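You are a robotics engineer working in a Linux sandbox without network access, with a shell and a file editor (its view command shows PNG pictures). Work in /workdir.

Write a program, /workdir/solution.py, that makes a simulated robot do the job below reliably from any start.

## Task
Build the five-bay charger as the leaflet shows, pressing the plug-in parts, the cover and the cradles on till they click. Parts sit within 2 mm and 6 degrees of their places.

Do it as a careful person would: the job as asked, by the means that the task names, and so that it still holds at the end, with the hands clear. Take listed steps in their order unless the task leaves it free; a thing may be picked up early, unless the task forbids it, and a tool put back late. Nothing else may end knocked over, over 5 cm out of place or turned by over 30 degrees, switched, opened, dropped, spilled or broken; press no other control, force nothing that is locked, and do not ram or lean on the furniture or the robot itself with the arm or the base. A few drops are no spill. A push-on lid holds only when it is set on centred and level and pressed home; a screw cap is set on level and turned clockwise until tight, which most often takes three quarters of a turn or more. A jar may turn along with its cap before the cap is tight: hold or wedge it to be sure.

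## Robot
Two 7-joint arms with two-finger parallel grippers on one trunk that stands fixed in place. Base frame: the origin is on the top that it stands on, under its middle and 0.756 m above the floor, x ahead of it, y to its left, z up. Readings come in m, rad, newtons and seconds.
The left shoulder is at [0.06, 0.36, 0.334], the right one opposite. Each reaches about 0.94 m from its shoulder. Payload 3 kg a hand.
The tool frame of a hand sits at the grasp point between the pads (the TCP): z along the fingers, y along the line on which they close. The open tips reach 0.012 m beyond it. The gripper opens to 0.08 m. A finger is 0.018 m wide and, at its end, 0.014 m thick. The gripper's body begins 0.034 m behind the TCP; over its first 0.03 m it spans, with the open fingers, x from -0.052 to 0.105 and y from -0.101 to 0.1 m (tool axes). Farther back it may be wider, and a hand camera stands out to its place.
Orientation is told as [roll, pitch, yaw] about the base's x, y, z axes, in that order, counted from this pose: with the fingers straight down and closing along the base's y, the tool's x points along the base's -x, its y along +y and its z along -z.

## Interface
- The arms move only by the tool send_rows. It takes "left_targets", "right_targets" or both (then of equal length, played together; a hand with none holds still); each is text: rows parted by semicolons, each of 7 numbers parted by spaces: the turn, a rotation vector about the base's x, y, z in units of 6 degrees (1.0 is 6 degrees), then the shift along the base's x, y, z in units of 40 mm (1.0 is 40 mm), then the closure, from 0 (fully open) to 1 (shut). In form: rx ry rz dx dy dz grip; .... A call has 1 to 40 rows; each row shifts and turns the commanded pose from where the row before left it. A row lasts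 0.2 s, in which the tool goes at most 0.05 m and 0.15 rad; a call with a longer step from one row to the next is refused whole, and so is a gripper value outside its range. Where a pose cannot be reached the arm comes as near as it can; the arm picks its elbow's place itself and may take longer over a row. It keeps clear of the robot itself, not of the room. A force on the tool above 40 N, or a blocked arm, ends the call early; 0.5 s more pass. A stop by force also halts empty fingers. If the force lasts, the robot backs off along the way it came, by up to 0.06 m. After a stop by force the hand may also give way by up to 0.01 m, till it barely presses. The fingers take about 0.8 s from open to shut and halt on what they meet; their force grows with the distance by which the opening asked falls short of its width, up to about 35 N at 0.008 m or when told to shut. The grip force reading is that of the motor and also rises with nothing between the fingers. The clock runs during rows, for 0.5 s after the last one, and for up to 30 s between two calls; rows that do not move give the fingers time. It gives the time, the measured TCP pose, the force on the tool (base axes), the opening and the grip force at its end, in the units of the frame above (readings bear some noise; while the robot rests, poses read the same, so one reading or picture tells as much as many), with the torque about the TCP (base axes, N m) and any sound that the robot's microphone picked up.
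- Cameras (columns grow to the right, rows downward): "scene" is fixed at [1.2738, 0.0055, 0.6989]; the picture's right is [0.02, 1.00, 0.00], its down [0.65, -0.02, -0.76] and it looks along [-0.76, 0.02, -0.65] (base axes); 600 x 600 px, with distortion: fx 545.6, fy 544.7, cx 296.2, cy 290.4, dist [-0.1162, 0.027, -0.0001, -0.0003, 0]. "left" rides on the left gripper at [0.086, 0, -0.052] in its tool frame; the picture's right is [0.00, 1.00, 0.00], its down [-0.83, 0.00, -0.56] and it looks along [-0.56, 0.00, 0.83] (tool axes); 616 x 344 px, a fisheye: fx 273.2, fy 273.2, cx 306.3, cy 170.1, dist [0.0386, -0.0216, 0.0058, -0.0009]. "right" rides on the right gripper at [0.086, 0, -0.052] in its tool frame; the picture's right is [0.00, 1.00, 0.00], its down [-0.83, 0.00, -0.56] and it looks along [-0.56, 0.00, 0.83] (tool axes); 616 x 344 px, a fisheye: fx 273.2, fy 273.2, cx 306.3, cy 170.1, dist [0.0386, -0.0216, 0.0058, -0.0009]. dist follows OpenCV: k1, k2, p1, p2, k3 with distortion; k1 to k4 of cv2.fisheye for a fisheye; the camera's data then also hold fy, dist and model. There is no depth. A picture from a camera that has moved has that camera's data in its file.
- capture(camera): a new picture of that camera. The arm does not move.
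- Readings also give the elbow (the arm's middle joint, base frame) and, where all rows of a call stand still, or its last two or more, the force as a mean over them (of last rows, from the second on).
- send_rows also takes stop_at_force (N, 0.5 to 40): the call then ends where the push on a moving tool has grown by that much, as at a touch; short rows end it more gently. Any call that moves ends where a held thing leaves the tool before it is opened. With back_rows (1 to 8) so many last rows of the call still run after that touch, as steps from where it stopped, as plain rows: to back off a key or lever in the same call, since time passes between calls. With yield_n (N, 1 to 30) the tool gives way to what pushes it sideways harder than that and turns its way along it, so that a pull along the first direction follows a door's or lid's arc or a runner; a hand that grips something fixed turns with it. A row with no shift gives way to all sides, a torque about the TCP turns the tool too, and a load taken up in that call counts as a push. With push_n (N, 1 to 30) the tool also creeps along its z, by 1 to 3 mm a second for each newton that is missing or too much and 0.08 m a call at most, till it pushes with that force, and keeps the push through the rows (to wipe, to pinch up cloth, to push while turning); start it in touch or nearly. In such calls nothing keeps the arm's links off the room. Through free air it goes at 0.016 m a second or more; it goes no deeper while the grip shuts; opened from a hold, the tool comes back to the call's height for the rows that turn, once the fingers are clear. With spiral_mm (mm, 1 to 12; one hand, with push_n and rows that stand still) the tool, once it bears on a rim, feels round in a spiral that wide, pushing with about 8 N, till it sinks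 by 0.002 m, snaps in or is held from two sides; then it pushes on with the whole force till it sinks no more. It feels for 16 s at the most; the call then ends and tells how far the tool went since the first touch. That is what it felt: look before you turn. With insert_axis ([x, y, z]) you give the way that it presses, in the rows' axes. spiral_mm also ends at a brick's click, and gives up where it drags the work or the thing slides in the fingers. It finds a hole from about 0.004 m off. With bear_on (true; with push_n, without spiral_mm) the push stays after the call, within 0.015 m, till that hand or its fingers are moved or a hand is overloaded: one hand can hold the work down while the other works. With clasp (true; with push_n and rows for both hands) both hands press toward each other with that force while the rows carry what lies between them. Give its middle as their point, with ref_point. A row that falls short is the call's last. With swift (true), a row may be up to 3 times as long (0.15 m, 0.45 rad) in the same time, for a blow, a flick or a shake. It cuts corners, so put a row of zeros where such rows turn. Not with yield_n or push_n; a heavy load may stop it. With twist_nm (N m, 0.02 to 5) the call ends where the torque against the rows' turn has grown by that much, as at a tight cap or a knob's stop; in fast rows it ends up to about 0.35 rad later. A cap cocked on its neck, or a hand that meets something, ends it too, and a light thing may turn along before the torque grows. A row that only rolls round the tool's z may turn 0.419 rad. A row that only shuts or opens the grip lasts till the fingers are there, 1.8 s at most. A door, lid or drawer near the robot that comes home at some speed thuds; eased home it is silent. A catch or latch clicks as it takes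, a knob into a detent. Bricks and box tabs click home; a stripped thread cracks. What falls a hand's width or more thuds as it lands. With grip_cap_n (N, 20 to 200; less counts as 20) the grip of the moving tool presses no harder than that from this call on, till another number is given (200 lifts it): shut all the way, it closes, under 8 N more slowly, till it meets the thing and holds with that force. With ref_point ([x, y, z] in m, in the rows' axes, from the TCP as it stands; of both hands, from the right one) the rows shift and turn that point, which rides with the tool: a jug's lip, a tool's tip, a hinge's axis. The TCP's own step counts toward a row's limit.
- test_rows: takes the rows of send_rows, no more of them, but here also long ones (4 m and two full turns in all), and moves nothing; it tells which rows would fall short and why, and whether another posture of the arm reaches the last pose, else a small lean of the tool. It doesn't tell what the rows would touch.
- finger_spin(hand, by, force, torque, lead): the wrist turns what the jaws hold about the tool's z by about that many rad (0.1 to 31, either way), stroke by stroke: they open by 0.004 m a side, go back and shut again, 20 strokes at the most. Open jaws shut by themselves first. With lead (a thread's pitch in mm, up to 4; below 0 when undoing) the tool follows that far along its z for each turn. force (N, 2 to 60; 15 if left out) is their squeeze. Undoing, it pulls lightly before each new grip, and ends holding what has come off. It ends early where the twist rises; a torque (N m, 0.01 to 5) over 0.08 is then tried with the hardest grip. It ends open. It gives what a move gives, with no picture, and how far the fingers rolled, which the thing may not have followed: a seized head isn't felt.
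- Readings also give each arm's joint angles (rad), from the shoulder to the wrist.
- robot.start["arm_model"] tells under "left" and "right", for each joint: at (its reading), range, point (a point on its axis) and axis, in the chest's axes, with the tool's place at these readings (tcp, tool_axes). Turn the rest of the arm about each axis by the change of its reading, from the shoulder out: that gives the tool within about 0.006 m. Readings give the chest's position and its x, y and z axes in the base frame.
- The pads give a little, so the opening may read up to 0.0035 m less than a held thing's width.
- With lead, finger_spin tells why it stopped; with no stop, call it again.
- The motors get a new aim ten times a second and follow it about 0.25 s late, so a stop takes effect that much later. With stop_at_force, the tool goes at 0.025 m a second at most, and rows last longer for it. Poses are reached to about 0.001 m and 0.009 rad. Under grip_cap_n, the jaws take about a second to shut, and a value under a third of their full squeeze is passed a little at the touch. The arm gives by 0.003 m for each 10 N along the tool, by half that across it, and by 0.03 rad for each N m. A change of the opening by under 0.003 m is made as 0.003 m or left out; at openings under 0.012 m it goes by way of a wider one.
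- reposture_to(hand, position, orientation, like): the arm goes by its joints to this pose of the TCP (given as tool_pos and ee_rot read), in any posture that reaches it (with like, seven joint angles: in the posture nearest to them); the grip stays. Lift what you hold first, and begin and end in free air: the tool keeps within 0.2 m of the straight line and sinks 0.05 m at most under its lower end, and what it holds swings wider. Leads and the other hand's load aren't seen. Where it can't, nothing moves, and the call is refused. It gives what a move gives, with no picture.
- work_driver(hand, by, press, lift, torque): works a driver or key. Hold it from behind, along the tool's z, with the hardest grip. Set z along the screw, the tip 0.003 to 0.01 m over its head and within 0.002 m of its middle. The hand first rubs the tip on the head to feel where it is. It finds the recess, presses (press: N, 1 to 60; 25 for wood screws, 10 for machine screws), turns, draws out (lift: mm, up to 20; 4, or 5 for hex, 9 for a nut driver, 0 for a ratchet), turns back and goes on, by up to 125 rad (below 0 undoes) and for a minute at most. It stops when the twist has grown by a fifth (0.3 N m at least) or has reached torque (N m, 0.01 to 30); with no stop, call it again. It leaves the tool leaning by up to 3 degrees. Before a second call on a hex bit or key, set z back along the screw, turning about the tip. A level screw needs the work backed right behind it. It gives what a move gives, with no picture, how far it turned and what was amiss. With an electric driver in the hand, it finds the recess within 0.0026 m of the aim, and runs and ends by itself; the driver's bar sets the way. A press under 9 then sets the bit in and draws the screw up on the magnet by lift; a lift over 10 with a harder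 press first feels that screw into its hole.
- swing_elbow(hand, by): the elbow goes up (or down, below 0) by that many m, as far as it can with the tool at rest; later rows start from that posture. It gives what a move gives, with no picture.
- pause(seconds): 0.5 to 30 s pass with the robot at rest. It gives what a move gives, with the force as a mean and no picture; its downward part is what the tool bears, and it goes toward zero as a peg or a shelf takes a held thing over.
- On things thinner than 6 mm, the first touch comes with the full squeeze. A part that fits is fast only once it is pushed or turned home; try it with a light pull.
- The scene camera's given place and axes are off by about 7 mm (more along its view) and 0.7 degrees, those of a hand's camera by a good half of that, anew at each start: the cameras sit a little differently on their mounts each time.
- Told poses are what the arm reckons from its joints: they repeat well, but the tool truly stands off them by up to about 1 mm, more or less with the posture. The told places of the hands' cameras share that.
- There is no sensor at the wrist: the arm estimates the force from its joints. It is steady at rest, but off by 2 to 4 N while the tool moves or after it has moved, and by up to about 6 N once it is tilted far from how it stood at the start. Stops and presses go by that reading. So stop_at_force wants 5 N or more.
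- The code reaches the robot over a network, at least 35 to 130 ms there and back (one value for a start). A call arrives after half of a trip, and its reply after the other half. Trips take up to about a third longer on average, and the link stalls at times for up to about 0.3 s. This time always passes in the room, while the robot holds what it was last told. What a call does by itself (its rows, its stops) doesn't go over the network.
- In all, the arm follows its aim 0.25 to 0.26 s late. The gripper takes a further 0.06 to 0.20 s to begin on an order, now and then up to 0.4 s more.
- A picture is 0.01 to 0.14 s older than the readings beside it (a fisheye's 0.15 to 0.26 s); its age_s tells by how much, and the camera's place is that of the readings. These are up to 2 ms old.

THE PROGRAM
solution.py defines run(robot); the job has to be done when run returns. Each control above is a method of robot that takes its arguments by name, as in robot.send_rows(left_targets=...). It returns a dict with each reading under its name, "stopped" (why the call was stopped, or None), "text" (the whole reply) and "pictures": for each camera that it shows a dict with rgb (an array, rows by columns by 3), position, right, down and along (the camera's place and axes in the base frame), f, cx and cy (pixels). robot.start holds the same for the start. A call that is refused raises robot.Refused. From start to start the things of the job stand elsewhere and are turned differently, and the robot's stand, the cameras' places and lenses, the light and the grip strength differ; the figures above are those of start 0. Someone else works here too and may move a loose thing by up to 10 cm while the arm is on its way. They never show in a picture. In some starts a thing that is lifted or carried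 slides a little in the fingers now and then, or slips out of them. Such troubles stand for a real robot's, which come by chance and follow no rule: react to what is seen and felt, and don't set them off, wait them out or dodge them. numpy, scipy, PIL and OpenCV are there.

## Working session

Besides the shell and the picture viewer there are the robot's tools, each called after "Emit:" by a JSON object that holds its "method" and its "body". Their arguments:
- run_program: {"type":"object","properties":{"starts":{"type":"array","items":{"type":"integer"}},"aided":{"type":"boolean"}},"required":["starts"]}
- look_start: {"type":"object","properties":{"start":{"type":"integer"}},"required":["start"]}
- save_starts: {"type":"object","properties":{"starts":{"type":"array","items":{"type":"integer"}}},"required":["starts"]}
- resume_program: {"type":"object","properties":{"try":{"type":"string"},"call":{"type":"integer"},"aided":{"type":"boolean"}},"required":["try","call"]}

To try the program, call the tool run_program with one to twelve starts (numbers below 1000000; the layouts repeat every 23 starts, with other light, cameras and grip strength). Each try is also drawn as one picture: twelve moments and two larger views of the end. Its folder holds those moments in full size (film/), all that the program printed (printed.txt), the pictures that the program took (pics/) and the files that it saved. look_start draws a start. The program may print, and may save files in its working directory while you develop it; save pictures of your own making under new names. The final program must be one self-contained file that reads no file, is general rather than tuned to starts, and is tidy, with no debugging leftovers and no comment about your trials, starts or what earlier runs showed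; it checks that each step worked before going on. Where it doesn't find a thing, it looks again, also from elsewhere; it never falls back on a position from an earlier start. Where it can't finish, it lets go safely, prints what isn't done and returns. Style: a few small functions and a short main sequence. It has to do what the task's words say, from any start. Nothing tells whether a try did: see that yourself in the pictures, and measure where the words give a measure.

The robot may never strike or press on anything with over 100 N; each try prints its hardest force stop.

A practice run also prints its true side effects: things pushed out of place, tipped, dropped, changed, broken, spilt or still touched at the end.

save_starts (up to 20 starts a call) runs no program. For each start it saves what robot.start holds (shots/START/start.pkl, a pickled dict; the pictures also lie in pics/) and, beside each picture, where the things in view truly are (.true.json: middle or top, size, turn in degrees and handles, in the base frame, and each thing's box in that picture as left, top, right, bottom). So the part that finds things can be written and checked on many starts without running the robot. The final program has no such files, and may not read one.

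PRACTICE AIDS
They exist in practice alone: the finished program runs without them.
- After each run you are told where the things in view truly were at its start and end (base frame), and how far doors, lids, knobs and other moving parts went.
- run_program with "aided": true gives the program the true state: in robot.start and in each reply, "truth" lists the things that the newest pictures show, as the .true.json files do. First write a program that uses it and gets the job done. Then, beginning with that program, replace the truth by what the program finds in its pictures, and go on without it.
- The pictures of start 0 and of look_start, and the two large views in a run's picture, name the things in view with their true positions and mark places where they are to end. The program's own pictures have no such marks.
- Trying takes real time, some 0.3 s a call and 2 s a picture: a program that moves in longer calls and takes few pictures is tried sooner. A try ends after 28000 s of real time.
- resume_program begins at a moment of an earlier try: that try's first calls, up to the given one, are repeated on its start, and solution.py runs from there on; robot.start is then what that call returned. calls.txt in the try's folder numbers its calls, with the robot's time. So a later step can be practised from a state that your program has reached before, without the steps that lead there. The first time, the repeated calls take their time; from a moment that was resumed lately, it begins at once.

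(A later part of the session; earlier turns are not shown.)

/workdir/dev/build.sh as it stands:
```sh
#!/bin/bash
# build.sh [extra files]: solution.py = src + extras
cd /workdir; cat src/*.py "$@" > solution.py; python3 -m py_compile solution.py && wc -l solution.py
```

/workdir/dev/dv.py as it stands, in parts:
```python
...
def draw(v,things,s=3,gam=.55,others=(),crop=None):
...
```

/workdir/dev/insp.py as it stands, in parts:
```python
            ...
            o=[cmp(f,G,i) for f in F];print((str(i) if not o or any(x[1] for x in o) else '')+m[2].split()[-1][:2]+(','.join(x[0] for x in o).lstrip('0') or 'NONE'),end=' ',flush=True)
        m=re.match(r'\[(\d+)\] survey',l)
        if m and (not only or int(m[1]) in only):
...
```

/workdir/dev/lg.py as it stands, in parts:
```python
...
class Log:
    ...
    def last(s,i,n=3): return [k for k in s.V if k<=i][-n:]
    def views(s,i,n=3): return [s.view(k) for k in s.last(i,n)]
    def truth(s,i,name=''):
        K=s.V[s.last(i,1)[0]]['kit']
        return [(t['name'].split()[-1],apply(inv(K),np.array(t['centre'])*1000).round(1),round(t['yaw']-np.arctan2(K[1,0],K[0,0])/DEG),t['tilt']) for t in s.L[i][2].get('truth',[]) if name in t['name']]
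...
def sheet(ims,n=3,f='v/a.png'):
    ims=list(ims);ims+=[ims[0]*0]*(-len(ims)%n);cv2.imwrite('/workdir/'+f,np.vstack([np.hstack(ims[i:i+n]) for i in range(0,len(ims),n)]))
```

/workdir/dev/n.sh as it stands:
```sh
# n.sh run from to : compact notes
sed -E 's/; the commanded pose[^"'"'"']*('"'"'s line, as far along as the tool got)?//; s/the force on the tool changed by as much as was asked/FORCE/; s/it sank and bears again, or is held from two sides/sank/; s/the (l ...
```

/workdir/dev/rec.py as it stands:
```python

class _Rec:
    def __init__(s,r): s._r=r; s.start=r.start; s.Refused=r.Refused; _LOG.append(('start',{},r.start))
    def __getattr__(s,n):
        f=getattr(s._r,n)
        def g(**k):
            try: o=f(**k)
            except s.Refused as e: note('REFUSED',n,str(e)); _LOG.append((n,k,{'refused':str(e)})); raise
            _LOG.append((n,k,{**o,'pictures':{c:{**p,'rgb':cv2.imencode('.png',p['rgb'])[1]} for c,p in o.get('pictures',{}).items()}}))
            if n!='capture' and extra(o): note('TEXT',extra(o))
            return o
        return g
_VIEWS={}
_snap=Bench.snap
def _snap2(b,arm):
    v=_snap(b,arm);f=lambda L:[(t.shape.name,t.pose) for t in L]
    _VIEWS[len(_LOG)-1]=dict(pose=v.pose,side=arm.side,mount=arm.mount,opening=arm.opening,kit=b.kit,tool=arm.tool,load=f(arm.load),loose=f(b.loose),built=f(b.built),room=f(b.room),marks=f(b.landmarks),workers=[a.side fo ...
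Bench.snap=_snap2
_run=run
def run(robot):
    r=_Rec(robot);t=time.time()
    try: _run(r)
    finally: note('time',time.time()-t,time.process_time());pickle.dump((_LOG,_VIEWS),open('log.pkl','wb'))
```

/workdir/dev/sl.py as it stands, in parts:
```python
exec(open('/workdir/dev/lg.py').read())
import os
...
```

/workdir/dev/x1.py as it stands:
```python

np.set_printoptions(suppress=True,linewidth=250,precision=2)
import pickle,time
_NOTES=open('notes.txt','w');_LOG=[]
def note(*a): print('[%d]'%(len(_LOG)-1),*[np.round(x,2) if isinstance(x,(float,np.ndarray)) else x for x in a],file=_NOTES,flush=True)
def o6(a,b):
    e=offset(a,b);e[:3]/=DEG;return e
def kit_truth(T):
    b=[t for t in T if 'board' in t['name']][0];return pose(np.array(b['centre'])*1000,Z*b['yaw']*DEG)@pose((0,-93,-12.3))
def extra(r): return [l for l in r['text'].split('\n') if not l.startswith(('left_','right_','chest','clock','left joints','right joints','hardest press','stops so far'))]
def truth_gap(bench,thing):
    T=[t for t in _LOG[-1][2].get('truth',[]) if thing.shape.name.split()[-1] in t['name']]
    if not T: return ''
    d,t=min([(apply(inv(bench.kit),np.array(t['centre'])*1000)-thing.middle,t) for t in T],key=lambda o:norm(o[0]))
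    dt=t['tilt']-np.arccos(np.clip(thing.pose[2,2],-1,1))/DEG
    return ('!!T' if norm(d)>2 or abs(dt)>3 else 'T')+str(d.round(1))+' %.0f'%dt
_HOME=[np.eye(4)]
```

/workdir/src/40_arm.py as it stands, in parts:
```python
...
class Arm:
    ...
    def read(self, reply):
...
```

Emit:
{"method": "run_program", "body": {"starts": [2307,2308,2309,2310,2311,2312,2313,2314]}}

```text
start 2307: the program ran to its end; ended at 1402 s after 936 calls; force stops 1, the hardest at 48 N; side effects: none; picture: runs/030_start2307/film.png
truly, at the start (base frame, m): power inlet middle [0.46, 0.019, 0.015], turned 19.0 degrees; ballast bar middle [0.407, 0.105, 0.012], turned 22.0 degrees; ballast bar middle [0.727, 0.329, 0.012], turned 74.0 degrees; charger circuit board middle [0.605, 0.159, 0.02], turned 36.0 degrees; contact block middle [0.911, 0.174, 0.013], turned 40.0 degrees; contact block middle [0.727, 0.238, 0.013], turned -76.0 degrees; contact block middle [0.905, 0.277, 0.013], turned 8.0 degrees; contact block middle [0.778, 0.169, 0.013], turned -153.0 degrees; contact block middle [0.849, 0.233, 0.013], turned -19.0 degrees; controller module middle [0.841, 0.327, 0.014], turned 128.0 degrees; charger cover middle [0.556, 0.227, 0.021], turned 36.0 degrees; charger cradle middle [0.541, -0.062, 0.022], turned -31.0 degrees; charger cradle middle [0.409, -0.182, 0.018], turned -156.0 degrees; charger cradle middle [0.408, -0.042, 0.022], turned 89.0 degrees; charger cradle middle [0.641, -0.045, 0.017], turned 112.0 degrees; charger cradle middle [0.316, 0.069, 0.022], turned 66.0 degrees
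truly, at the end (base frame, m): power inlet middle [0.758, 0.153, 0.02], turned 36.0 degrees; contact block middle [0.618, 0.06, 0.036], turned 36.0 degrees; contact block middle [0.581, 0.033, 0.036], turned 36.0 degrees; contact block middle [0.656, 0.087, 0.036], turned 35.0 degrees; charger cover middle [0.659, 0.082, 0.033], turned 36.0 degrees; charger cradle middle [0.585, 0.029, 0.053], turned 36.0 degrees; charger cradle middle [0.622, 0.056, 0.053], turned 36.0 degrees; charger cradle middle [0.659, 0.082, 0.053], turned 36.0 degrees; charger cradle middle [0.734, 0.136, 0.053], turned 36.0 degrees; charger cradle middle [0.697, 0.109, 0.053], turned 36.0 degrees
The charger is built.

start 2308: the program ran to its end; ended at 840 s after 517 calls; force stops 0; side effects: none; picture: runs/030_start2308/film.png
truly, at the start (base frame, m): power inlet middle [0.311, 0.092, 0.012], turned 7.0 degrees; ballast bar middle [0.427, 0.123, 0.01], turned 130.0 degrees; ballast bar middle [0.631, 0.397, 0.01], turned 109.0 degrees; charger circuit board middle [0.559, 0.232, 0.017], turned 55.0 degrees; contact block middle [0.799, 0.388, 0.011], turned -119.0 degrees; contact block middle [0.682, 0.362, 0.011], turned 71.0 degrees; contact block middle [0.645, 0.487, 0.011], turned 151.0 degrees; contact block middle [0.824, 0.32, 0.011], turned -8.0 degrees; contact block middle [0.735, 0.343, 0.011], turned 98.0 degrees; controller module middle [0.77, 0.208, 0.007], turned -49.0 degrees; charger cover middle [0.49, 0.28, 0.018], turned 55.0 degrees; charger cradle middle [0.655, 0.084, 0.019], turned -147.0 degrees; charger cradle middle [0.325, -0.007, 0.019], turned 120.0 degrees; charger cradle middle [0.508, -0.076, 0.019], turned 153.0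 degrees; charger cradle middle [0.486, 0.063, 0.019], turned 55.0 degrees; charger cradle middle [0.408, -0.015, 0.019], turned 163.0 degrees
truly, at the end (base frame, m): power inlet middle [0.705, 0.277, 0.017], turned 55.0 degrees; charger circuit board middle [0.635, 0.178, 0.022], turned 55.0 degrees; contact block middle [0.83, 0.385, 0.011], turned -119.0 degrees; contact block middle [0.682, 0.362, 0.011], turned 71.0 degrees; contact block middle [0.645, 0.486, 0.011], turned 153.0 degrees; contact block middle [0.824, 0.32, 0.011], turned -8.0 degrees; contact block middle [0.735, 0.343, 0.011], turned 98.0 degrees; controller module middle [0.77, 0.208, 0.007], turned -49.0 degrees; charger cover middle [0.49, 0.28, 0.018], turned 55.0 degrees; charger cradle middle [0.655, 0.084, 0.019], turned -147.0 degrees; charger cradle middle [0.325, -0.007, 0.019], turned 120.0 degrees; charger cradle middle [0.508, -0.076, 0.019], turned 153.0 degrees; charger cradle middle [0.486, 0.063, 0.019], turned 55.0 degrees; charger cradle middle [0.408, -0.015, 0.019], turned 163.0 degrees
Setback: the controller module no longer lies where it was.
Setback: the controller module no longer lies where it was.
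Setback: the fingers missed the controller module.
Setback: the fingers missed the controller module.
Setback: the fingers missed the controller module.
Setback: the fingers missed the controller module.
Setback: the fingers missed the controller module.
Setback: the controller module no longer lies where it was.
Setback: the fingers missed the controller module.
Stopped, as a controller module could not be built in. Not built in: 1 controller module, 5 contact block, 1 cover, 5 cradle.

start 2309: the program ran to its end; ended at 1396 s after 915 calls; force stops 1, the hardest at 40 N; side effects: none; picture: runs/030_start2309/film.png
truly, at the start (base frame, m): power inlet middle [0.45, 0.118, 0.008], turned 46.0 degrees; ballast bar middle [0.391, 0.119, 0.006], turned 31.0 degrees; ballast bar middle [0.744, 0.393, 0.006], turned -105.0 degrees; charger circuit board middle [0.572, 0.206, 0.013], turned 36.0 degrees; contact block middle [0.776, 0.286, 0.007], turned -59.0 degrees; contact block middle [0.862, 0.199, -0.002], turned -78.0 degrees; contact block middle [0.883, 0.352, 0.007], turned 14.0 degrees; contact block middle [0.803, 0.136, -0.002], turned -151.0 degrees; contact block middle [0.886, 0.214, -0.001], turned 175.0 degrees; controller module middle [0.731, 0.126, 0.008], turned -11.0 degrees; charger cover middle [0.522, 0.273, 0.015], turned 36.0 degrees; charger cradle middle [0.56, -0.027, 0.012], turned 32.0 degrees; charger cradle middle [0.331, 0.049, 0.015], turned -162.0 degrees; charger cradle middle [0.402, -0.147, 0.011], turned 56.0 degrees; charger cradle middle [0.271, 0.1, 0.015], turned 29.0 degrees; charger cradle middle [0.355, -0.026, 0.015], turned -151.0 degrees
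truly, at the end (base frame, m): power inlet middle [0.724, 0.202, 0.013], turned 36.0 degrees; contact block middle [0.66, 0.163, 0.03], turned 37.0 degrees; contact block middle [0.549, 0.081, 0.03], turned -143.0 degrees; contact block middle [0.586, 0.109, 0.03], turned 36.0 degrees; contact block middle [0.697, 0.191, 0.03], turned 36.0 degrees; contact block middle [0.623, 0.136, 0.03], turned 36.0 degrees; charger cover middle [0.627, 0.131, 0.027], turned 36.0 degrees; charger cradle middle [0.664, 0.158, 0.047], turned 36.0 degrees; charger cradle middle [0.701, 0.186, 0.047], turned 36.0 degrees; charger cradle middle [0.553, 0.076, 0.047], turned 37.0 degrees; charger cradle middle [0.59, 0.104, 0.047], turned 36.0 degrees; charger cradle middle [0.627, 0.131, 0.047], turned 36.0 degrees
Setback: the fingers missed the contact block.
Setback: the fingers missed the contact block.
Setback: the cradle does not go into its seat.
The charger is built.

start 2310: the program ran to its end; ended at 1179 s after 802 calls; force stops 0; side effects: none; picture: runs/030_start2310/film.png
truly, at the start (base frame, m): power inlet middle [0.568, 0.046, 0.0], turned 144.0 degrees; ballast bar middle [0.298, 0.187, 0.006], turned 55.0 degrees; ballast bar middle [0.632, 0.394, 0.006], turned -48.0 degrees; charger circuit board middle [0.53, 0.247, 0.014], turned 40.0 degrees; contact block middle [0.821, 0.317, 0.007], turned -39.0 degrees; contact block middle [0.807, 0.289, 0.007], turned -29.0 degrees; contact block middle [0.807, 0.408, 0.007], turned -142.0 degrees; contact block middle [0.764, 0.187, -0.002], turned 35.0 degrees; contact block middle [0.766, 0.329, 0.007], turned 114.0 degrees; controller module middle [0.678, 0.496, 0.008], turned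 163.0 degrees; charger cover middle [0.477, 0.312, 0.015], turned 40.0 degrees; charger cradle middle [0.466, 0.043, 0.016], turned 40.0 degrees; charger cradle middle [0.433, -0.035, 0.016], turned -157.0 degrees; charger cradle middle [0.257, 0.072, 0.016], turned -14.0 degrees; charger cradle middle [0.422, 0.127, 0.016], turned -84.0 degrees; charger cradle middle [0.364, 0.06, 0.016], turned 40.0 degrees
truly, at the end (base frame, m): power inlet middle [0.682, 0.254, 0.014], turned 39.0 degrees; charger circuit board middle [0.589, 0.176, 0.019], turned 40.0 degrees; contact block middle [0.586, 0.181, 0.03], turned 40.0 degrees; contact block middle [0.656, 0.24, 0.03], turned 40.0 degrees; contact block middle [0.55, 0.151, 0.03], turned 40.0 degrees; contact block middle [0.515, 0.122, 0.03], turned -140.0 degrees; contact block middle [0.621, 0.21, 0.03], turned -140.0 degrees; charger cover middle [0.59, 0.176, 0.027], turned 40.0 degrees; charger cradle middle [0.519, 0.117, 0.047], turned 39.0 degrees; charger cradle middle [0.625, 0.205, 0.047], turned 40.0 degrees; charger cradle middle [0.554, 0.146, 0.047], turned 40.0 degrees; charger cradle middle [0.66, 0.235, 0.047], turned 40.0 degrees; charger cradle middle [0.59, 0.176, 0.047], turned 40.0 degrees
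The charger is built.

start 2311: the program ran to its end; ended at 1116 s after 774 calls; force stops 0; side effects: none; picture: runs/030_start2311/film.png
truly, at the start (base frame, m): power inlet middle [0.343, 0.067, 0.013], turned -132.0 degrees; ballast bar middle [0.336, 0.13, 0.01], turned 69.0 degrees; ballast bar middle [0.669, 0.442, 0.01], turned -46.0 degrees; charger circuit board middle [0.557, 0.226, 0.018], turned 49.0 degrees; contact block middle [0.795, 0.222, 0.002], turned 105.0 degrees; contact block middle [0.724, 0.296, 0.011], turned -161.0 degrees; contact block middle [0.83, 0.423, 0.011], turned -168.0 degrees; contact block middle [0.811, 0.29, 0.011], turned -13.0 degrees; contact block middle [0.664, 0.317, 0.011], turned 69.0 degrees; controller module middle [0.682, 0.511, 0.012], turned -174.0 degrees; charger cover middle [0.493, 0.281, 0.019], turned 49.0 degrees; charger cradle middle [0.547, -0.014, 0.02], turned -130.0 degrees; charger cradle middle [0.469, 0.075, 0.02], turned -100.0 degrees; charger cradle middle [0.372, -0.054, 0.02], turned -139.0 degrees; charger cradle middle [0.332, 0.01, 0.02], turned -161.0 degrees; charger cradle middle [0.422, 0.014, 0.02], turned 49.0 degrees
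truly, at the end (base frame, m): power inlet middle [0.707, 0.255, 0.018], turned 50.0 degrees; contact block middle [0.592, 0.133, 0.034], turned 49.0 degrees; contact block middle [0.622, 0.168, 0.034], turned 49.0 degrees; contact block middle [0.562, 0.098, 0.034], turned -131.0 degrees; charger cover middle [0.627, 0.164, 0.031], turned 49.0 degrees; charger cradle middle [0.687, 0.234, 0.051], turned 49.0 degrees; charger cradle middle [0.566, 0.095, 0.051], turned 49.0 degrees; charger cradle middle [0.597, 0.129, 0.051], turned 49.0 degrees; charger cradle middle [0.657, 0.199, 0.051], turned 50.0 degrees; charger cradle middle [0.627, 0.164, 0.051], turned 49.0 degrees
The charger is built.

start 2312: the program ran to its end; ended at 1362 s after 889 calls; force stops 0; side effects: none; picture: runs/030_start2312/film.png
truly, at the start (base frame, m): power inlet middle [0.415, -0.13, 0.006], turned -39.0 degrees; ballast bar middle [0.358, 0.082, 0.004], turned 141.0 degrees; ballast bar middle [0.671, 0.402, 0.004], turned 104.0 degrees; charger circuit board middle [0.569, 0.186, 0.011], turned 45.0 degrees; contact block middle [0.737, 0.22, 0.005], turned 132.0 degrees; contact block middle [0.807, 0.252, 0.005], turned 179.0 degrees; contact block middle [0.68, 0.262, 0.005], turned -79.0 degrees; contact block middle [0.832, 0.174, -0.004], turned -85.0 degrees; contact block middle [0.735, 0.337, 0.005], turned -95.0 degrees; controller module middle [0.905, 0.304, 0.006], turned 135.0 degrees; charger cover middle [0.51, 0.246, 0.013], turned 45.0 degrees; charger cradle middle [0.576, -0.061, 0.009], turned -56.0 degrees; charger cradle middle [0.445, 0.014, 0.014], turned -134.0 degrees; charger cradle middle [0.31, 0.039, 0.014],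 turned -39.0 degrees; charger cradle middle [0.367, -0.059, 0.014], turned -114.0 degrees; charger cradle middle [0.46, -0.166, 0.012], turned -107.0 degrees
truly, at the end (base frame, m): power inlet middle [0.72, 0.206, 0.011], turned 45.0 degrees; contact block middle [0.63, 0.125, 0.028], turned 44.0 degrees; contact block middle [0.565, 0.06, 0.028], turned -135.0 degrees; contact block middle [0.598, 0.093, 0.028], turned 44.0 degrees; charger cover middle [0.634, 0.121, 0.025], turned 45.0 degrees; charger cradle middle [0.7, 0.185, 0.045], turned 44.0 degrees; charger cradle middle [0.667, 0.153, 0.045], turned 45.0 degrees; charger cradle middle [0.634, 0.121, 0.045], turned 45.0 degrees; charger cradle middle [0.568, 0.056, 0.045], turned 45.0 degrees; charger cradle middle [0.601, 0.089, 0.045], turned 45.0 degrees
Setback: the contact block slipped out of the fingers.
The charger is built.

start 2313: the program ran to its end; ended at 1297 s after 826 calls; force stops 1, the hardest at 40 N; side effects: none; picture: runs/030_start2313/film.png
truly, at the start (base frame, m): power inlet middle [0.196, 0.034, 0.015], turned -6.0 degrees; ballast bar middle [0.295, 0.026, 0.013], turned 27.0 degrees; ballast bar middle [0.667, 0.299, 0.013], turned 86.0 degrees; charger circuit board middle [0.509, 0.116, 0.02], turned 31.0 degrees; contact block middle [0.768, 0.046, 0.005], turned -114.0 degrees; contact block middle [0.69, 0.2, 0.014], turned 164.0 degrees; contact block middle [0.647, -0.01, 0.006], turned -152.0 degrees; contact block middle [0.808, 0.06, 0.005], turned 84.0 degrees; contact block middle [0.839, 0.079, 0.005], turned 144.0 degrees; controller module middle [0.736, 0.31, 0.015], turned 98.0 degrees; charger cover middle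 [0.474, 0.195, 0.021], turned 22.0 degrees; charger cradle middle [0.414, -0.076, 0.022], turned 31.0 degrees; charger cradle middle [0.345, -0.148, 0.022], turned -108.0 degrees; charger cradle middle [0.454, -0.13, 0.017], turned -59.0 degrees; charger cradle middle [0.357, -0.016, 0.022], turned -3.0 degrees; charger cradle middle [0.236, 0.079, 0.022], turned 76.0 degrees
truly, at the end (base frame, m): power inlet middle [0.66, 0.097, 0.02], turned 30.0 degrees; contact block middle [0.632, 0.088, 0.036], turned 31.0 degrees; contact block middle [0.592, 0.064, 0.036], turned -148.0 degrees; contact block middle [0.553, 0.041, 0.036], turned 31.0 degrees; charger cover middle [0.556, 0.036, 0.034], turned 31.0 degrees; charger cradle middle [0.556, 0.036, 0.053], turned 31.0 degrees; charger cradle middle [0.596, 0.059, 0.053], turned 31.0 degrees; charger cradle middle [0.635, 0.083, 0.053], turned 31.0 degrees; charger cradle middle [0.477, -0.011, 0.053], turned 30.0 degrees; charger cradle middle [0.516, 0.012, 0.053], turned 30.0 degrees
Setback: the contact block slipped out of the fingers.
The charger is built.

start 2314: the program ran to its end; ended at 1374 s after 953 calls; force stops 0; side effects: none; picture: runs/030_start2314/film.png
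truly, at the start (base frame, m): power inlet middle [0.58, -0.022, 0.007], turned -124.0 degrees; ballast bar middle [0.363, 0.123, 0.009], turned -151.0 degrees; ballast bar middle [0.726, 0.333, 0.009], turned 38.0 degrees; charger circuit board middle [0.553, 0.177, 0.017], turned 34.0 degrees; contact block middle [0.814, 0.27, 0.01], turned 76.0 degrees; contact block middle [0.791, 0.226, 0.01], turned -180.0 degrees; contact block middle [0.709, 0.4, 0.01], turned 89.0 degrees; contact block middle [0.879, 0.157, 0.001], turned 22.0 degrees; contact block middle [0.79, 0.118, 0.002], turned -145.0 degrees; controller module middle [0.928, 0.236, 0.011], turned -84.0 degrees; charger cover middle [0.506, 0.247, 0.018], turned 34.0 degrees; charger cradle middle [0.443, 0.007, 0.019], turned 154.0 degrees; charger cradle middle [0.289, -0.021, 0.019], turned -101.0 degrees; charger cradle middle [0.382, -0.153, 0.016], turned -111.0 degrees; charger cradle middle [0.254, 0.064, 0.019], turned 37.0 degrees; charger cradle middle [0.442, -0.088, 0.019], turned 165.0 degrees
truly, at the end (base frame, m): power inlet middle [0.705, 0.168, 0.017], turned 34.0 degrees; contact block middle [0.525, 0.053, 0.033], turned -145.0 degrees; contact block middle [0.563, 0.079, 0.033], turned 34.0 degrees; contact block middle [0.601, 0.104, 0.033], turned 34.0 degrees; contact block middle [0.639, 0.13, 0.033], turned -147.0 degrees; charger cover middle [0.605, 0.1, 0.03], turned 34.0 degrees; charger cradle middle [0.681, 0.152, 0.05], turned 34.0 degrees; charger cradle middle [0.605, 0.1, 0.05], turned 34.0 degrees; charger cradle middle [0.567, 0.074, 0.05], turned 34.0 degrees; charger cradle middle [0.528, 0.048, 0.05], turned 34.0 degrees; charger cradle middle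 [0.643, 0.126, 0.05], turned 34.0 degrees
Setback: the fingers missed the ballast bar.
Setback: the ballast bar does not go into its seat.
The charger is built.
```

View /workdir/runs/030_start2308/film.png

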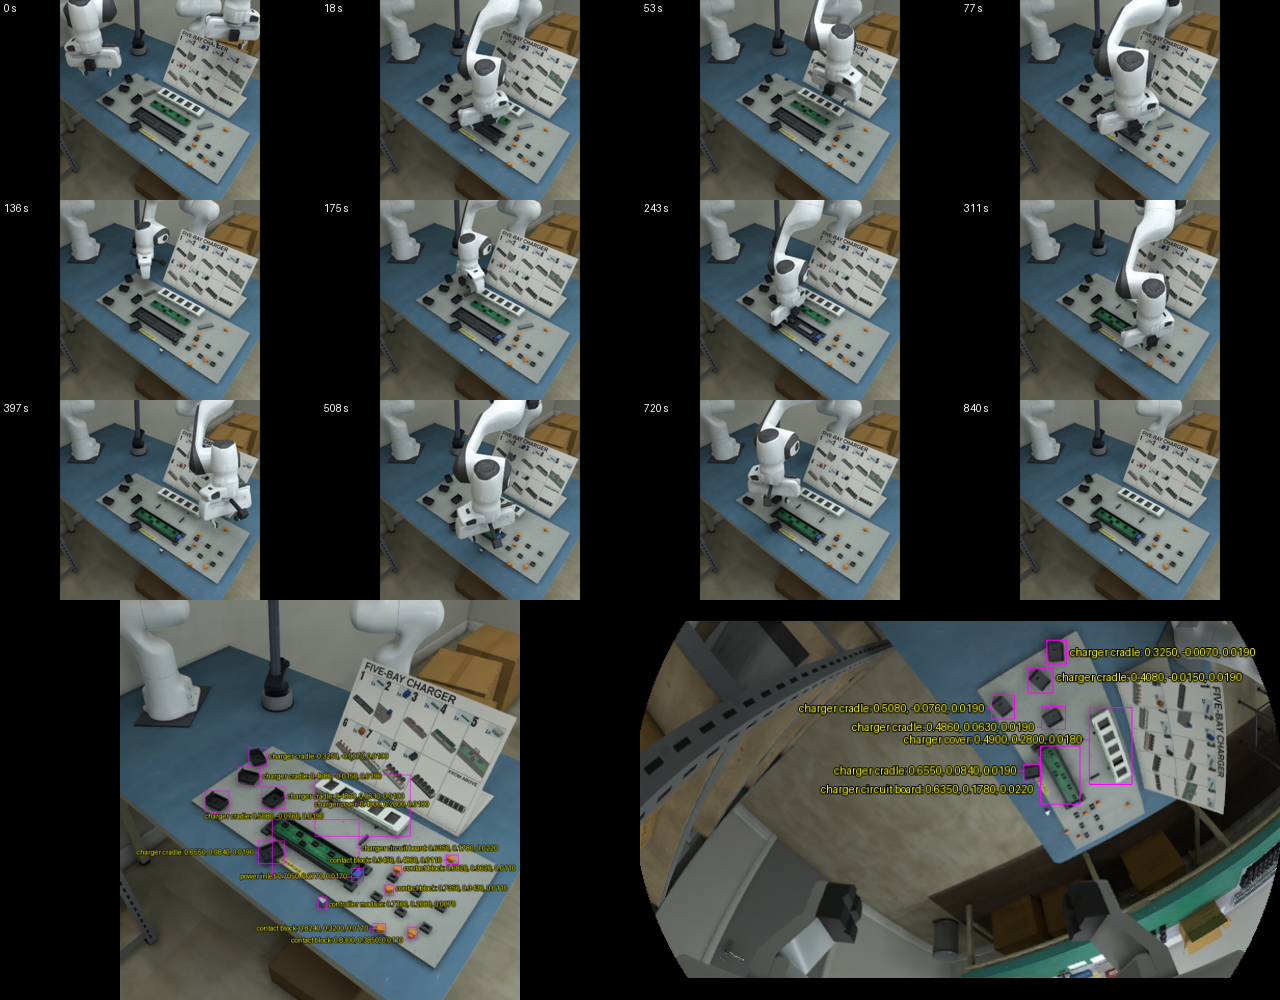

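```bash
cd /workdir; ls runs/030_start2308/pics | wc -l; ls runs/030_start2308/pics | head -8; cat runs/030_start2308/pics/$(ls runs/030_start2308/pics | grep json | sed -n 20p); head -12 runs/030_start2308/calls.txt; ls runs/030_start2308; cat runs/030_start2307/printed.txt | cut -c1-300
```

```text
380
000_left.json
000_left.png
000_right.json
000_right.png
000_scene.json
000_scene.png
006_scene.json
006_scene.png
{"position": [0.3436, 0.2309, 0.2361], "right": [0.573, 0.8196, 0.0012], "down": [0.6777, -0.4746, 0.5617], "along": [0.461, -0.321, -0.8273], "f": 273.2, "cx": 306.3, "cy": 170.1, "fy": 273.2, "dist": [0.0386, -0.0216, 0.0058, -0.0009], "model": "fisheye", "age_s": 0.181}1 1.0 s send_rows
2 2.9 s reposture_to
3 4.3 s send_rows
4 6.1 s reposture_to
5 6.2 s capture
6 8.7 s reposture_to
7 10.4 s reposture_to
8 10.4 s capture
9 12.6 s reposture_to
10 12.6 s capture
11 14.6 s reposture_to
12 14.7 s capture
calls.txt
film
film.png
pics
printed.txt
solution.py
The charger is built.
```

```bash
cd /workdir && bash dev/build.sh dev/x1.py dev/rec.py
```

```text
1498 solution.py
```

Emit:
{"method": "run_program", "body": {"starts": [2308,2309,2314,2307], "aided": true}}

```text
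start 2308: the program ran to its end; ended at 937 s after 583 calls; force stops 0; side effects: none; picture: runs/031_start2308/film.png
truly, at the start (base frame, m): power inlet middle [0.311, 0.092, 0.012], turned 7.0 degrees; ballast bar middle [0.427, 0.123, 0.01], turned 130.0 degrees; ballast bar middle [0.631, 0.397, 0.01], turned 109.0 degrees; charger circuit board middle [0.559, 0.232, 0.017], turned 55.0 degrees; contact block middle [0.799, 0.388, 0.011], turned -119.0 degrees; contact block middle [0.682, 0.362, 0.011], turned 71.0 degrees; contact block middle [0.645, 0.487, 0.011], turned 151.0 degrees; contact block middle [0.824, 0.32, 0.011], turned -8.0 degrees; contact block middle [0.735, 0.343, 0.011], turned 98.0 degrees; controller module middle [0.77, 0.208, 0.007], turned -49.0 degrees; charger cover middle [0.49, 0.28, 0.018], turned 55.0 degrees; charger cradle middle [0.655, 0.084, 0.019], turned -147.0 degrees; charger cradle middle [0.325, -0.007, 0.019], turned 120.0 degrees; charger cradle middle [0.508, -0.076, 0.019], turned 153.0 degrees; charger cradle middle [0.486, 0.063, 0.019], turned 55.0 degrees; charger cradle middle [0.408, -0.015, 0.019], turned 163.0 degrees
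truly, at the end (base frame, m): power inlet middle [0.705, 0.277, 0.017], turned 55.0 degrees; charger circuit board middle [0.635, 0.177, 0.022], turned 55.0 degrees; contact block middle [0.799, 0.388, 0.011], turned -119.0 degrees; contact block middle [0.682, 0.362, 0.011], turned 71.0 degrees; contact block middle [0.645, 0.488, 0.011], turned 153.0 degrees; contact block middle [0.824, 0.32, 0.011], turned -8.0 degrees; contact block middle [0.766, 0.378, 0.011], turned 100.0 degrees; controller module middle [0.77, 0.208, 0.007], turned -49.0 degrees; charger cover middle [0.49, 0.28, 0.018], turned 55.0 degrees; charger cradle middle [0.655, 0.084, 0.019], turned -147.0 degrees; charger cradle middle [0.325, -0.007, 0.019], turned 120.0 degrees; charger cradle middle [0.508, -0.076, 0.019], turned 153.0 degrees; charger cradle middle [0.486, 0.063, 0.019], turned 55.0 degrees; charger cradle middle [0.408, -0.015, 0.019], turned 163.0 degrees
Setback: the fingers missed the controller module.
Setback: the fingers missed the controller module.
Setback: the fingers missed the controller module.
Setback: the fingers missed the controller module.
Setback: the controller module no longer lies where it was.
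Setback: the fingers missed the controller module.
Setback: the fingers missed the controller module.
Setback: the fingers missed the controller module.
Setback: the fingers missed the controller module.
Stopped, as a controller module could not be built in. Not built in: 1 controller module, 5 contact block, 1 cover, 5 cradle.

start 2309: the program ran to its end; ended at 1340 s after 876 calls; force stops 0; side effects: none; picture: runs/031_start2309/film.png
truly, at the start (base frame, m): power inlet middle [0.45, 0.118, 0.008], turned 46.0 degrees; ballast bar middle [0.391, 0.119, 0.006], turned 31.0 degrees; ballast bar middle [0.744, 0.393, 0.006], turned -105.0 degrees; charger circuit board middle [0.572, 0.206, 0.013], turned 36.0 degrees; contact block middle [0.776, 0.286, 0.007], turned -59.0 degrees; contact block middle [0.862, 0.199, -0.002], turned -78.0 degrees; contact block middle [0.883, 0.352, 0.007], turned 14.0 degrees; contact block middle [0.803, 0.136, -0.002], turned -151.0 degrees; contact block middle [0.886, 0.214, -0.001], turned 175.0 degrees; controller module middle [0.731, 0.126, 0.008], turned -11.0 degrees; charger cover middle [0.522, 0.273, 0.015], turned 36.0 degrees; charger cradle middle [0.56, -0.027, 0.012], turned 32.0 degrees; charger cradle middle [0.331, 0.049, 0.015], turned -162.0 degrees; charger cradle middle [0.402, -0.147, 0.011], turned 56.0 degrees; charger cradle middle [0.271, 0.1, 0.015], turned 29.0 degrees; charger cradle middle [0.355, -0.026, 0.015], turned -151.0 degrees
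truly, at the end (base frame, m): power inlet middle [0.725, 0.203, 0.013], turned 37.0 degrees; contact block middle [0.66, 0.162, 0.03], turned 37.0 degrees; contact block middle [0.55, 0.08, 0.03], turned -143.0 degrees; contact block middle [0.587, 0.108, 0.03], turned 37.0 degrees; contact block middle [0.624, 0.135, 0.03], turned -143.0 degrees; charger cover middle [0.627, 0.131, 0.027], turned 37.0 degrees; charger cradle middle [0.664, 0.158, 0.047], turned 36.0 degrees; charger cradle middle [0.701, 0.186, 0.047], turned 36.0 degrees; charger cradle middle [0.59, 0.103, 0.047], turned 36.0 degrees; charger cradle middle [0.627, 0.131, 0.047], turned 36.0 degrees; charger cradle middle [0.553, 0.076, 0.047], turned 37.0 degrees
Setback: the contact block slipped out of the fingers.
Setback: the contact block slipped out of the fingers.
Setback: the cradle slipped out of the fingers.
The charger is built.

start 2314: the program ran to its end; ended at 1361 s after 941 calls; force stops 0; side effects: none; picture: runs/031_start2314/film.png
truly, at the start (base frame, m): power inlet middle [0.58, -0.022, 0.007], turned -124.0 degrees; ballast bar middle [0.363, 0.123, 0.009], turned -151.0 degrees; ballast bar middle [0.726, 0.333, 0.009], turned 38.0 degrees; charger circuit board middle [0.553, 0.177, 0.017], turned 34.0 degrees; contact block middle [0.814, 0.27, 0.01], turned 76.0 degrees; contact block middle [0.791, 0.226, 0.01], turned -180.0 degrees; contact block middle [0.709, 0.4, 0.01], turned 89.0 degrees; contact block middle [0.879, 0.157, 0.001], turned 22.0 degrees; contact block middle [0.79, 0.118, 0.002], turned -145.0 degrees; controller module middle [0.928, 0.236, 0.011], turned -84.0 degrees; charger cover middle [0.506, 0.247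, 0.018], turned 34.0 degrees; charger cradle middle [0.443, 0.007, 0.019], turned 154.0 degrees; charger cradle middle [0.289, -0.021, 0.019], turned -101.0 degrees; charger cradle middle [0.382, -0.153, 0.016], turned -111.0 degrees; charger cradle middle [0.254, 0.064, 0.019], turned 37.0 degrees; charger cradle middle [0.442, -0.088, 0.019], turned 165.0 degrees
truly, at the end (base frame, m): power inlet middle [0.705, 0.167, 0.017], turned 34.0 degrees; contact block middle [0.526, 0.052, 0.033], turned -146.0 degrees; contact block middle [0.564, 0.078, 0.033], turned 34.0 degrees; contact block middle [0.602, 0.104, 0.033], turned 34.0 degrees; contact block middle [0.64, 0.13, 0.033], turned -146.0 degrees; charger cover middle [0.605, 0.1, 0.03], turned 34.0 degrees; charger cradle middle [0.681, 0.152, 0.05], turned 34.0 degrees; charger cradle middle [0.605, 0.1, 0.05], turned 34.0 degrees; charger cradle middle [0.567, 0.074, 0.05], turned 34.0 degrees; charger cradle middle [0.53, 0.048, 0.05], turned 34.0 degrees; charger cradle middle [0.643, 0.126, 0.05], turned 35.0 degrees
Setback: the contact block slipped out of the fingers.
Setback: the fingers missed the contact block.
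Setback: the contact block slipped out of the fingers.
The charger is built.

start 2307: the program ran to its end; ended at 1362 s after 918 calls; force stops 0; side effects: none; picture: runs/031_start2307/film.png
truly, at the start (base frame, m): power inlet middle [0.46, 0.019, 0.015], turned 19.0 degrees; ballast bar middle [0.407, 0.105, 0.012], turned 22.0 degrees; ballast bar middle [0.727, 0.329, 0.012], turned 74.0 degrees; charger circuit board middle [0.605, 0.159, 0.02], turned 36.0 degrees; contact block middle [0.911, 0.174, 0.013], turned 40.0 degrees; contact block middle [0.727, 0.238, 0.013], turned -76.0 degrees; contact block middle [0.905, 0.277, 0.013], turned 8.0 degrees; contact block middle [0.778, 0.169, 0.013], turned -153.0 degrees; contact block middle [0.849, 0.233, 0.013], turned -19.0 degrees; controller module middle [0.841, 0.327, 0.014], turned 128.0 degrees; charger cover middle [0.556, 0.227, 0.021], turned 36.0 degrees; charger cradle middle [0.541, -0.062, 0.022], turned -31.0 degrees; charger cradle middle [0.409, -0.182, 0.018], turned -156.0 degrees; charger cradle middle [0.408, -0.042, 0.022], turned 89.0 degrees; charger cradle middle [0.641, -0.045, 0.017], turned 112.0 degrees; charger cradle middle [0.316, 0.069, 0.022], turned 66.0 degrees
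truly, at the end (base frame, m): power inlet middle [0.758, 0.153, 0.02], turned 36.0 degrees; contact block middle [0.619, 0.06, 0.036], turned 36.0 degrees; contact block middle [0.582, 0.033, 0.036], turned 37.0 degrees; contact block middle [0.657, 0.087, 0.036], turned 36.0 degrees; charger cover middle [0.66, 0.083, 0.033], turned 36.0 degrees; charger cradle middle [0.585, 0.029, 0.053], turned 36.0 degrees; charger cradle middle [0.622, 0.056, 0.053], turned 36.0 degrees; charger cradle middle [0.66, 0.083, 0.053], turned 36.0 degrees; charger cradle middle [0.734, 0.137, 0.053], turned 36.0 degrees; charger cradle middle [0.697, 0.11, 0.053], turned 36.0 degrees
The charger is built.
```

```bash
cd /workdir && bash dev/n.sh 031_start2308 200 600 170 | grep -v "line\|load"; grep survey runs/031_start2308/notes.txt | sed 's/survey.*controller/controller/;s/np.float64//;s/array//'; cat > /tmp/v.py <<'E'
exec(open('/workdir/dev/lg.py').read())
L=Log('031_start2308');S=[int(l[1:l.index(']')]) for l in open(L.dir+'/notes.txt') if '] survey' in l]
i=S[0];ks=L.last(i,15)
tr=[t for k in ks for t in L.truth(k,'module')];print(tr[0]);c=tr[0][1]
V=L.views(i,15);sheet([draw(v,[],4,crop=(c,130)) for v in V],5)
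E
python3 /tmp/v.py
```

```text
[201] down [.25 .12 .15 .27 -.13 -.12] [-1.3 -.4 2.8] 
[203] push [.25 .12 .15 .87 -.43 .08] [.1 -.2 .1]
[212] SEATED board [.11 .04 0 -.36 -.42 .19] .72
[218] inspect module [250.02 168.4 6.89] 16
[224] inspect module [250.02 168.4 6.89] 130 ([249.6, 169.4, 6.9], .51
[266] inspect module [-48.88 165.9 25.44] 16 ([-40.8, 188.1, 17.9], .43
[266] plan 13.75 left 14.0 [12 0 -16.] twist 0 tilt [31, 10, 10] [-23 -11 21.6] [0 0 1.]
[270] last look [0 .04 .09 .23 .16 -.07] .46 .43 70
[272] gripped 14.0 .0 [.21 -.01 -.02] [.6 -1.5 2.]
[272] TROUBLE the fingers missed the module
[282] inspect module [-40.8 188.1 17.89] 16
[288] inspect module [-40.8 188.1 17.89] 130 ([42.4, 166.1, 25.5], .52
[330] inspect module [249.86 168.19 6.87] 16 ([250.6, 168.2, 5.3], .52
[330] plan 8.58 left 14.0 [-9 0 -10.] twist 0 tilt [11, 10, 10] [-23 -11 21.6] [0 0 1.]
[336] last look [.01 .11 -.06 .3 .08 -.27] .54 .52 68
[338] gripped 14.0 8.9 [-0 .06 .44] [2.7 .5 -1.6]
[338] TROUBLE the fingers missed the module
[347] inspect module [250.56 168.24 5.28] 16 ([251.4, 168.6, 5.2], .42
[347] plan 9.32 left 14.0 [12 0 -10.] twist 0 tilt [12, 10, 10] [-23 -11 21.6] [0 0 1.]
[355] last look [-.05 .03 .13 -.05 .04 -.03] .46 .42 70
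[357] gripped 14.0 8.9 [-.18 .03 .15] [2.3 0 .4]
[357] TROUBLE the fingers missed the module
[402] inspect module [250.42 168.29 6.88] 16 ([250.6, 169.4, 6.8], .46
[402] plan 8.18 left 14.0 [-9 0 -14.] twist 0 tilt [10, 10, 10] [-23 -11 21.6] [0 0 1.]
[408] last look [.09 .03 .03 .16 -.34 -.05] .44 .46 56
[410] gripped 14.0 .0 [.36 .59 -1.03] [1 .3 1.3]
[410] TROUBLE the fingers missed the module
[419] inspect module [250.59 169.35 6.81] 16
[425] inspect module [250.59 169.35 6.81] 130 ([120.3, 157.3, 32.5], .48
[467] inspect module [7.44 170.05 25.] 16 ([7 , 169.9, 25.], .42
[467] plan 6.9 left 22.0 [3 0 -12.] twist 0 tilt [20, 20, 20] [-23 -11 21.6] [0 0 1.]
[473] last look [-.11 0 -0 -.03 .57 -.05] .23 .42 73
[473] TROUBLE the module no longer lies where it was
[482] inspect module [6.99 169.87 24.99] 16 ([5.3, 188.1, 17.5], .44
[482] plan 19.19 right 14.0 [12 0 -16.] twist 0 tilt [31, 10, 10] [-23 -11 21.6] [0 0 1.]
[490] last look [.04 .14 -.05 .66 .18 -.16] .43 .44 70
[492] gripped 14.0 .0 [.65 -.33 .02] [3.3 .5 2.3]
[492] TROUBLE the fingers missed the module
[505] inspect module [5.33 188.13 17.51] 16 ([-2.7, 188.3, 25.], .45
[505] plan 7.32 left 14.0 [0 0 -12.] twist 0 tilt [10, 10, 10] [-23 -11 21.6] [0 0 1.]
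[508] last look [.13 .05 -.06 -.23 -.7 -.18] .54 .45 70
[510] gripped 14.0 .0 [.42 .29 -.17] [.3 .9 -.3]
[510] TROUBLE the fingers missed the module
[555] inspect module [250.49 168.04 6.87] 16 ([251.1, 168.6, 5.3], .53
[555] plan 10.04 left 14.0 [-9 0 -10.] twist 0 tilt [11, 10, 10] [-23 -11 21.6] [0 0 1.]
[561] last look [.06 .08 .07 .24 0 -.15] .55 .53 68
[563] gripped 14.0 8.9 [.36 .06 .33] [1.5 1.2 -.8]
[563] TROUBLE the fingers missed the module
[572] inspect module [251.07 168.6 5.3] 16 ([263.4, 170.2, 6.9], .46
[572] plan 7.35 left 14.0 [9 0 -13.] twist 0 tilt [10, 10, 10] [-23 -11 21.6] [0 0 1.]
[575] last look [.01 -.16 -.21 .05 0 -.4] .26 .46 76
[577] gripped 14.0 .0 [-.11 -.39 .83] [-.4 2 -1.7]
[577] TROUBLE the fingers missed the module
[583] time 1022.76 303.1
[70] controller module', ([250., 168.,   7.]), (0.54))
[260] controller module', ([-49., 166.,  25.]), (0.48))
[324] controller module', ([250., 168.,   7.]), (0.54))
[396] controller module', ([250., 168.,   7.]), (0.56))
[461] controller module', ([  7., 170.,  25.]), (0.47))
[549] controller module', ([250., 168.,   7.]), (0.55))
('module', array([101.5, -93.8,   2.1]), -104, 90)
```

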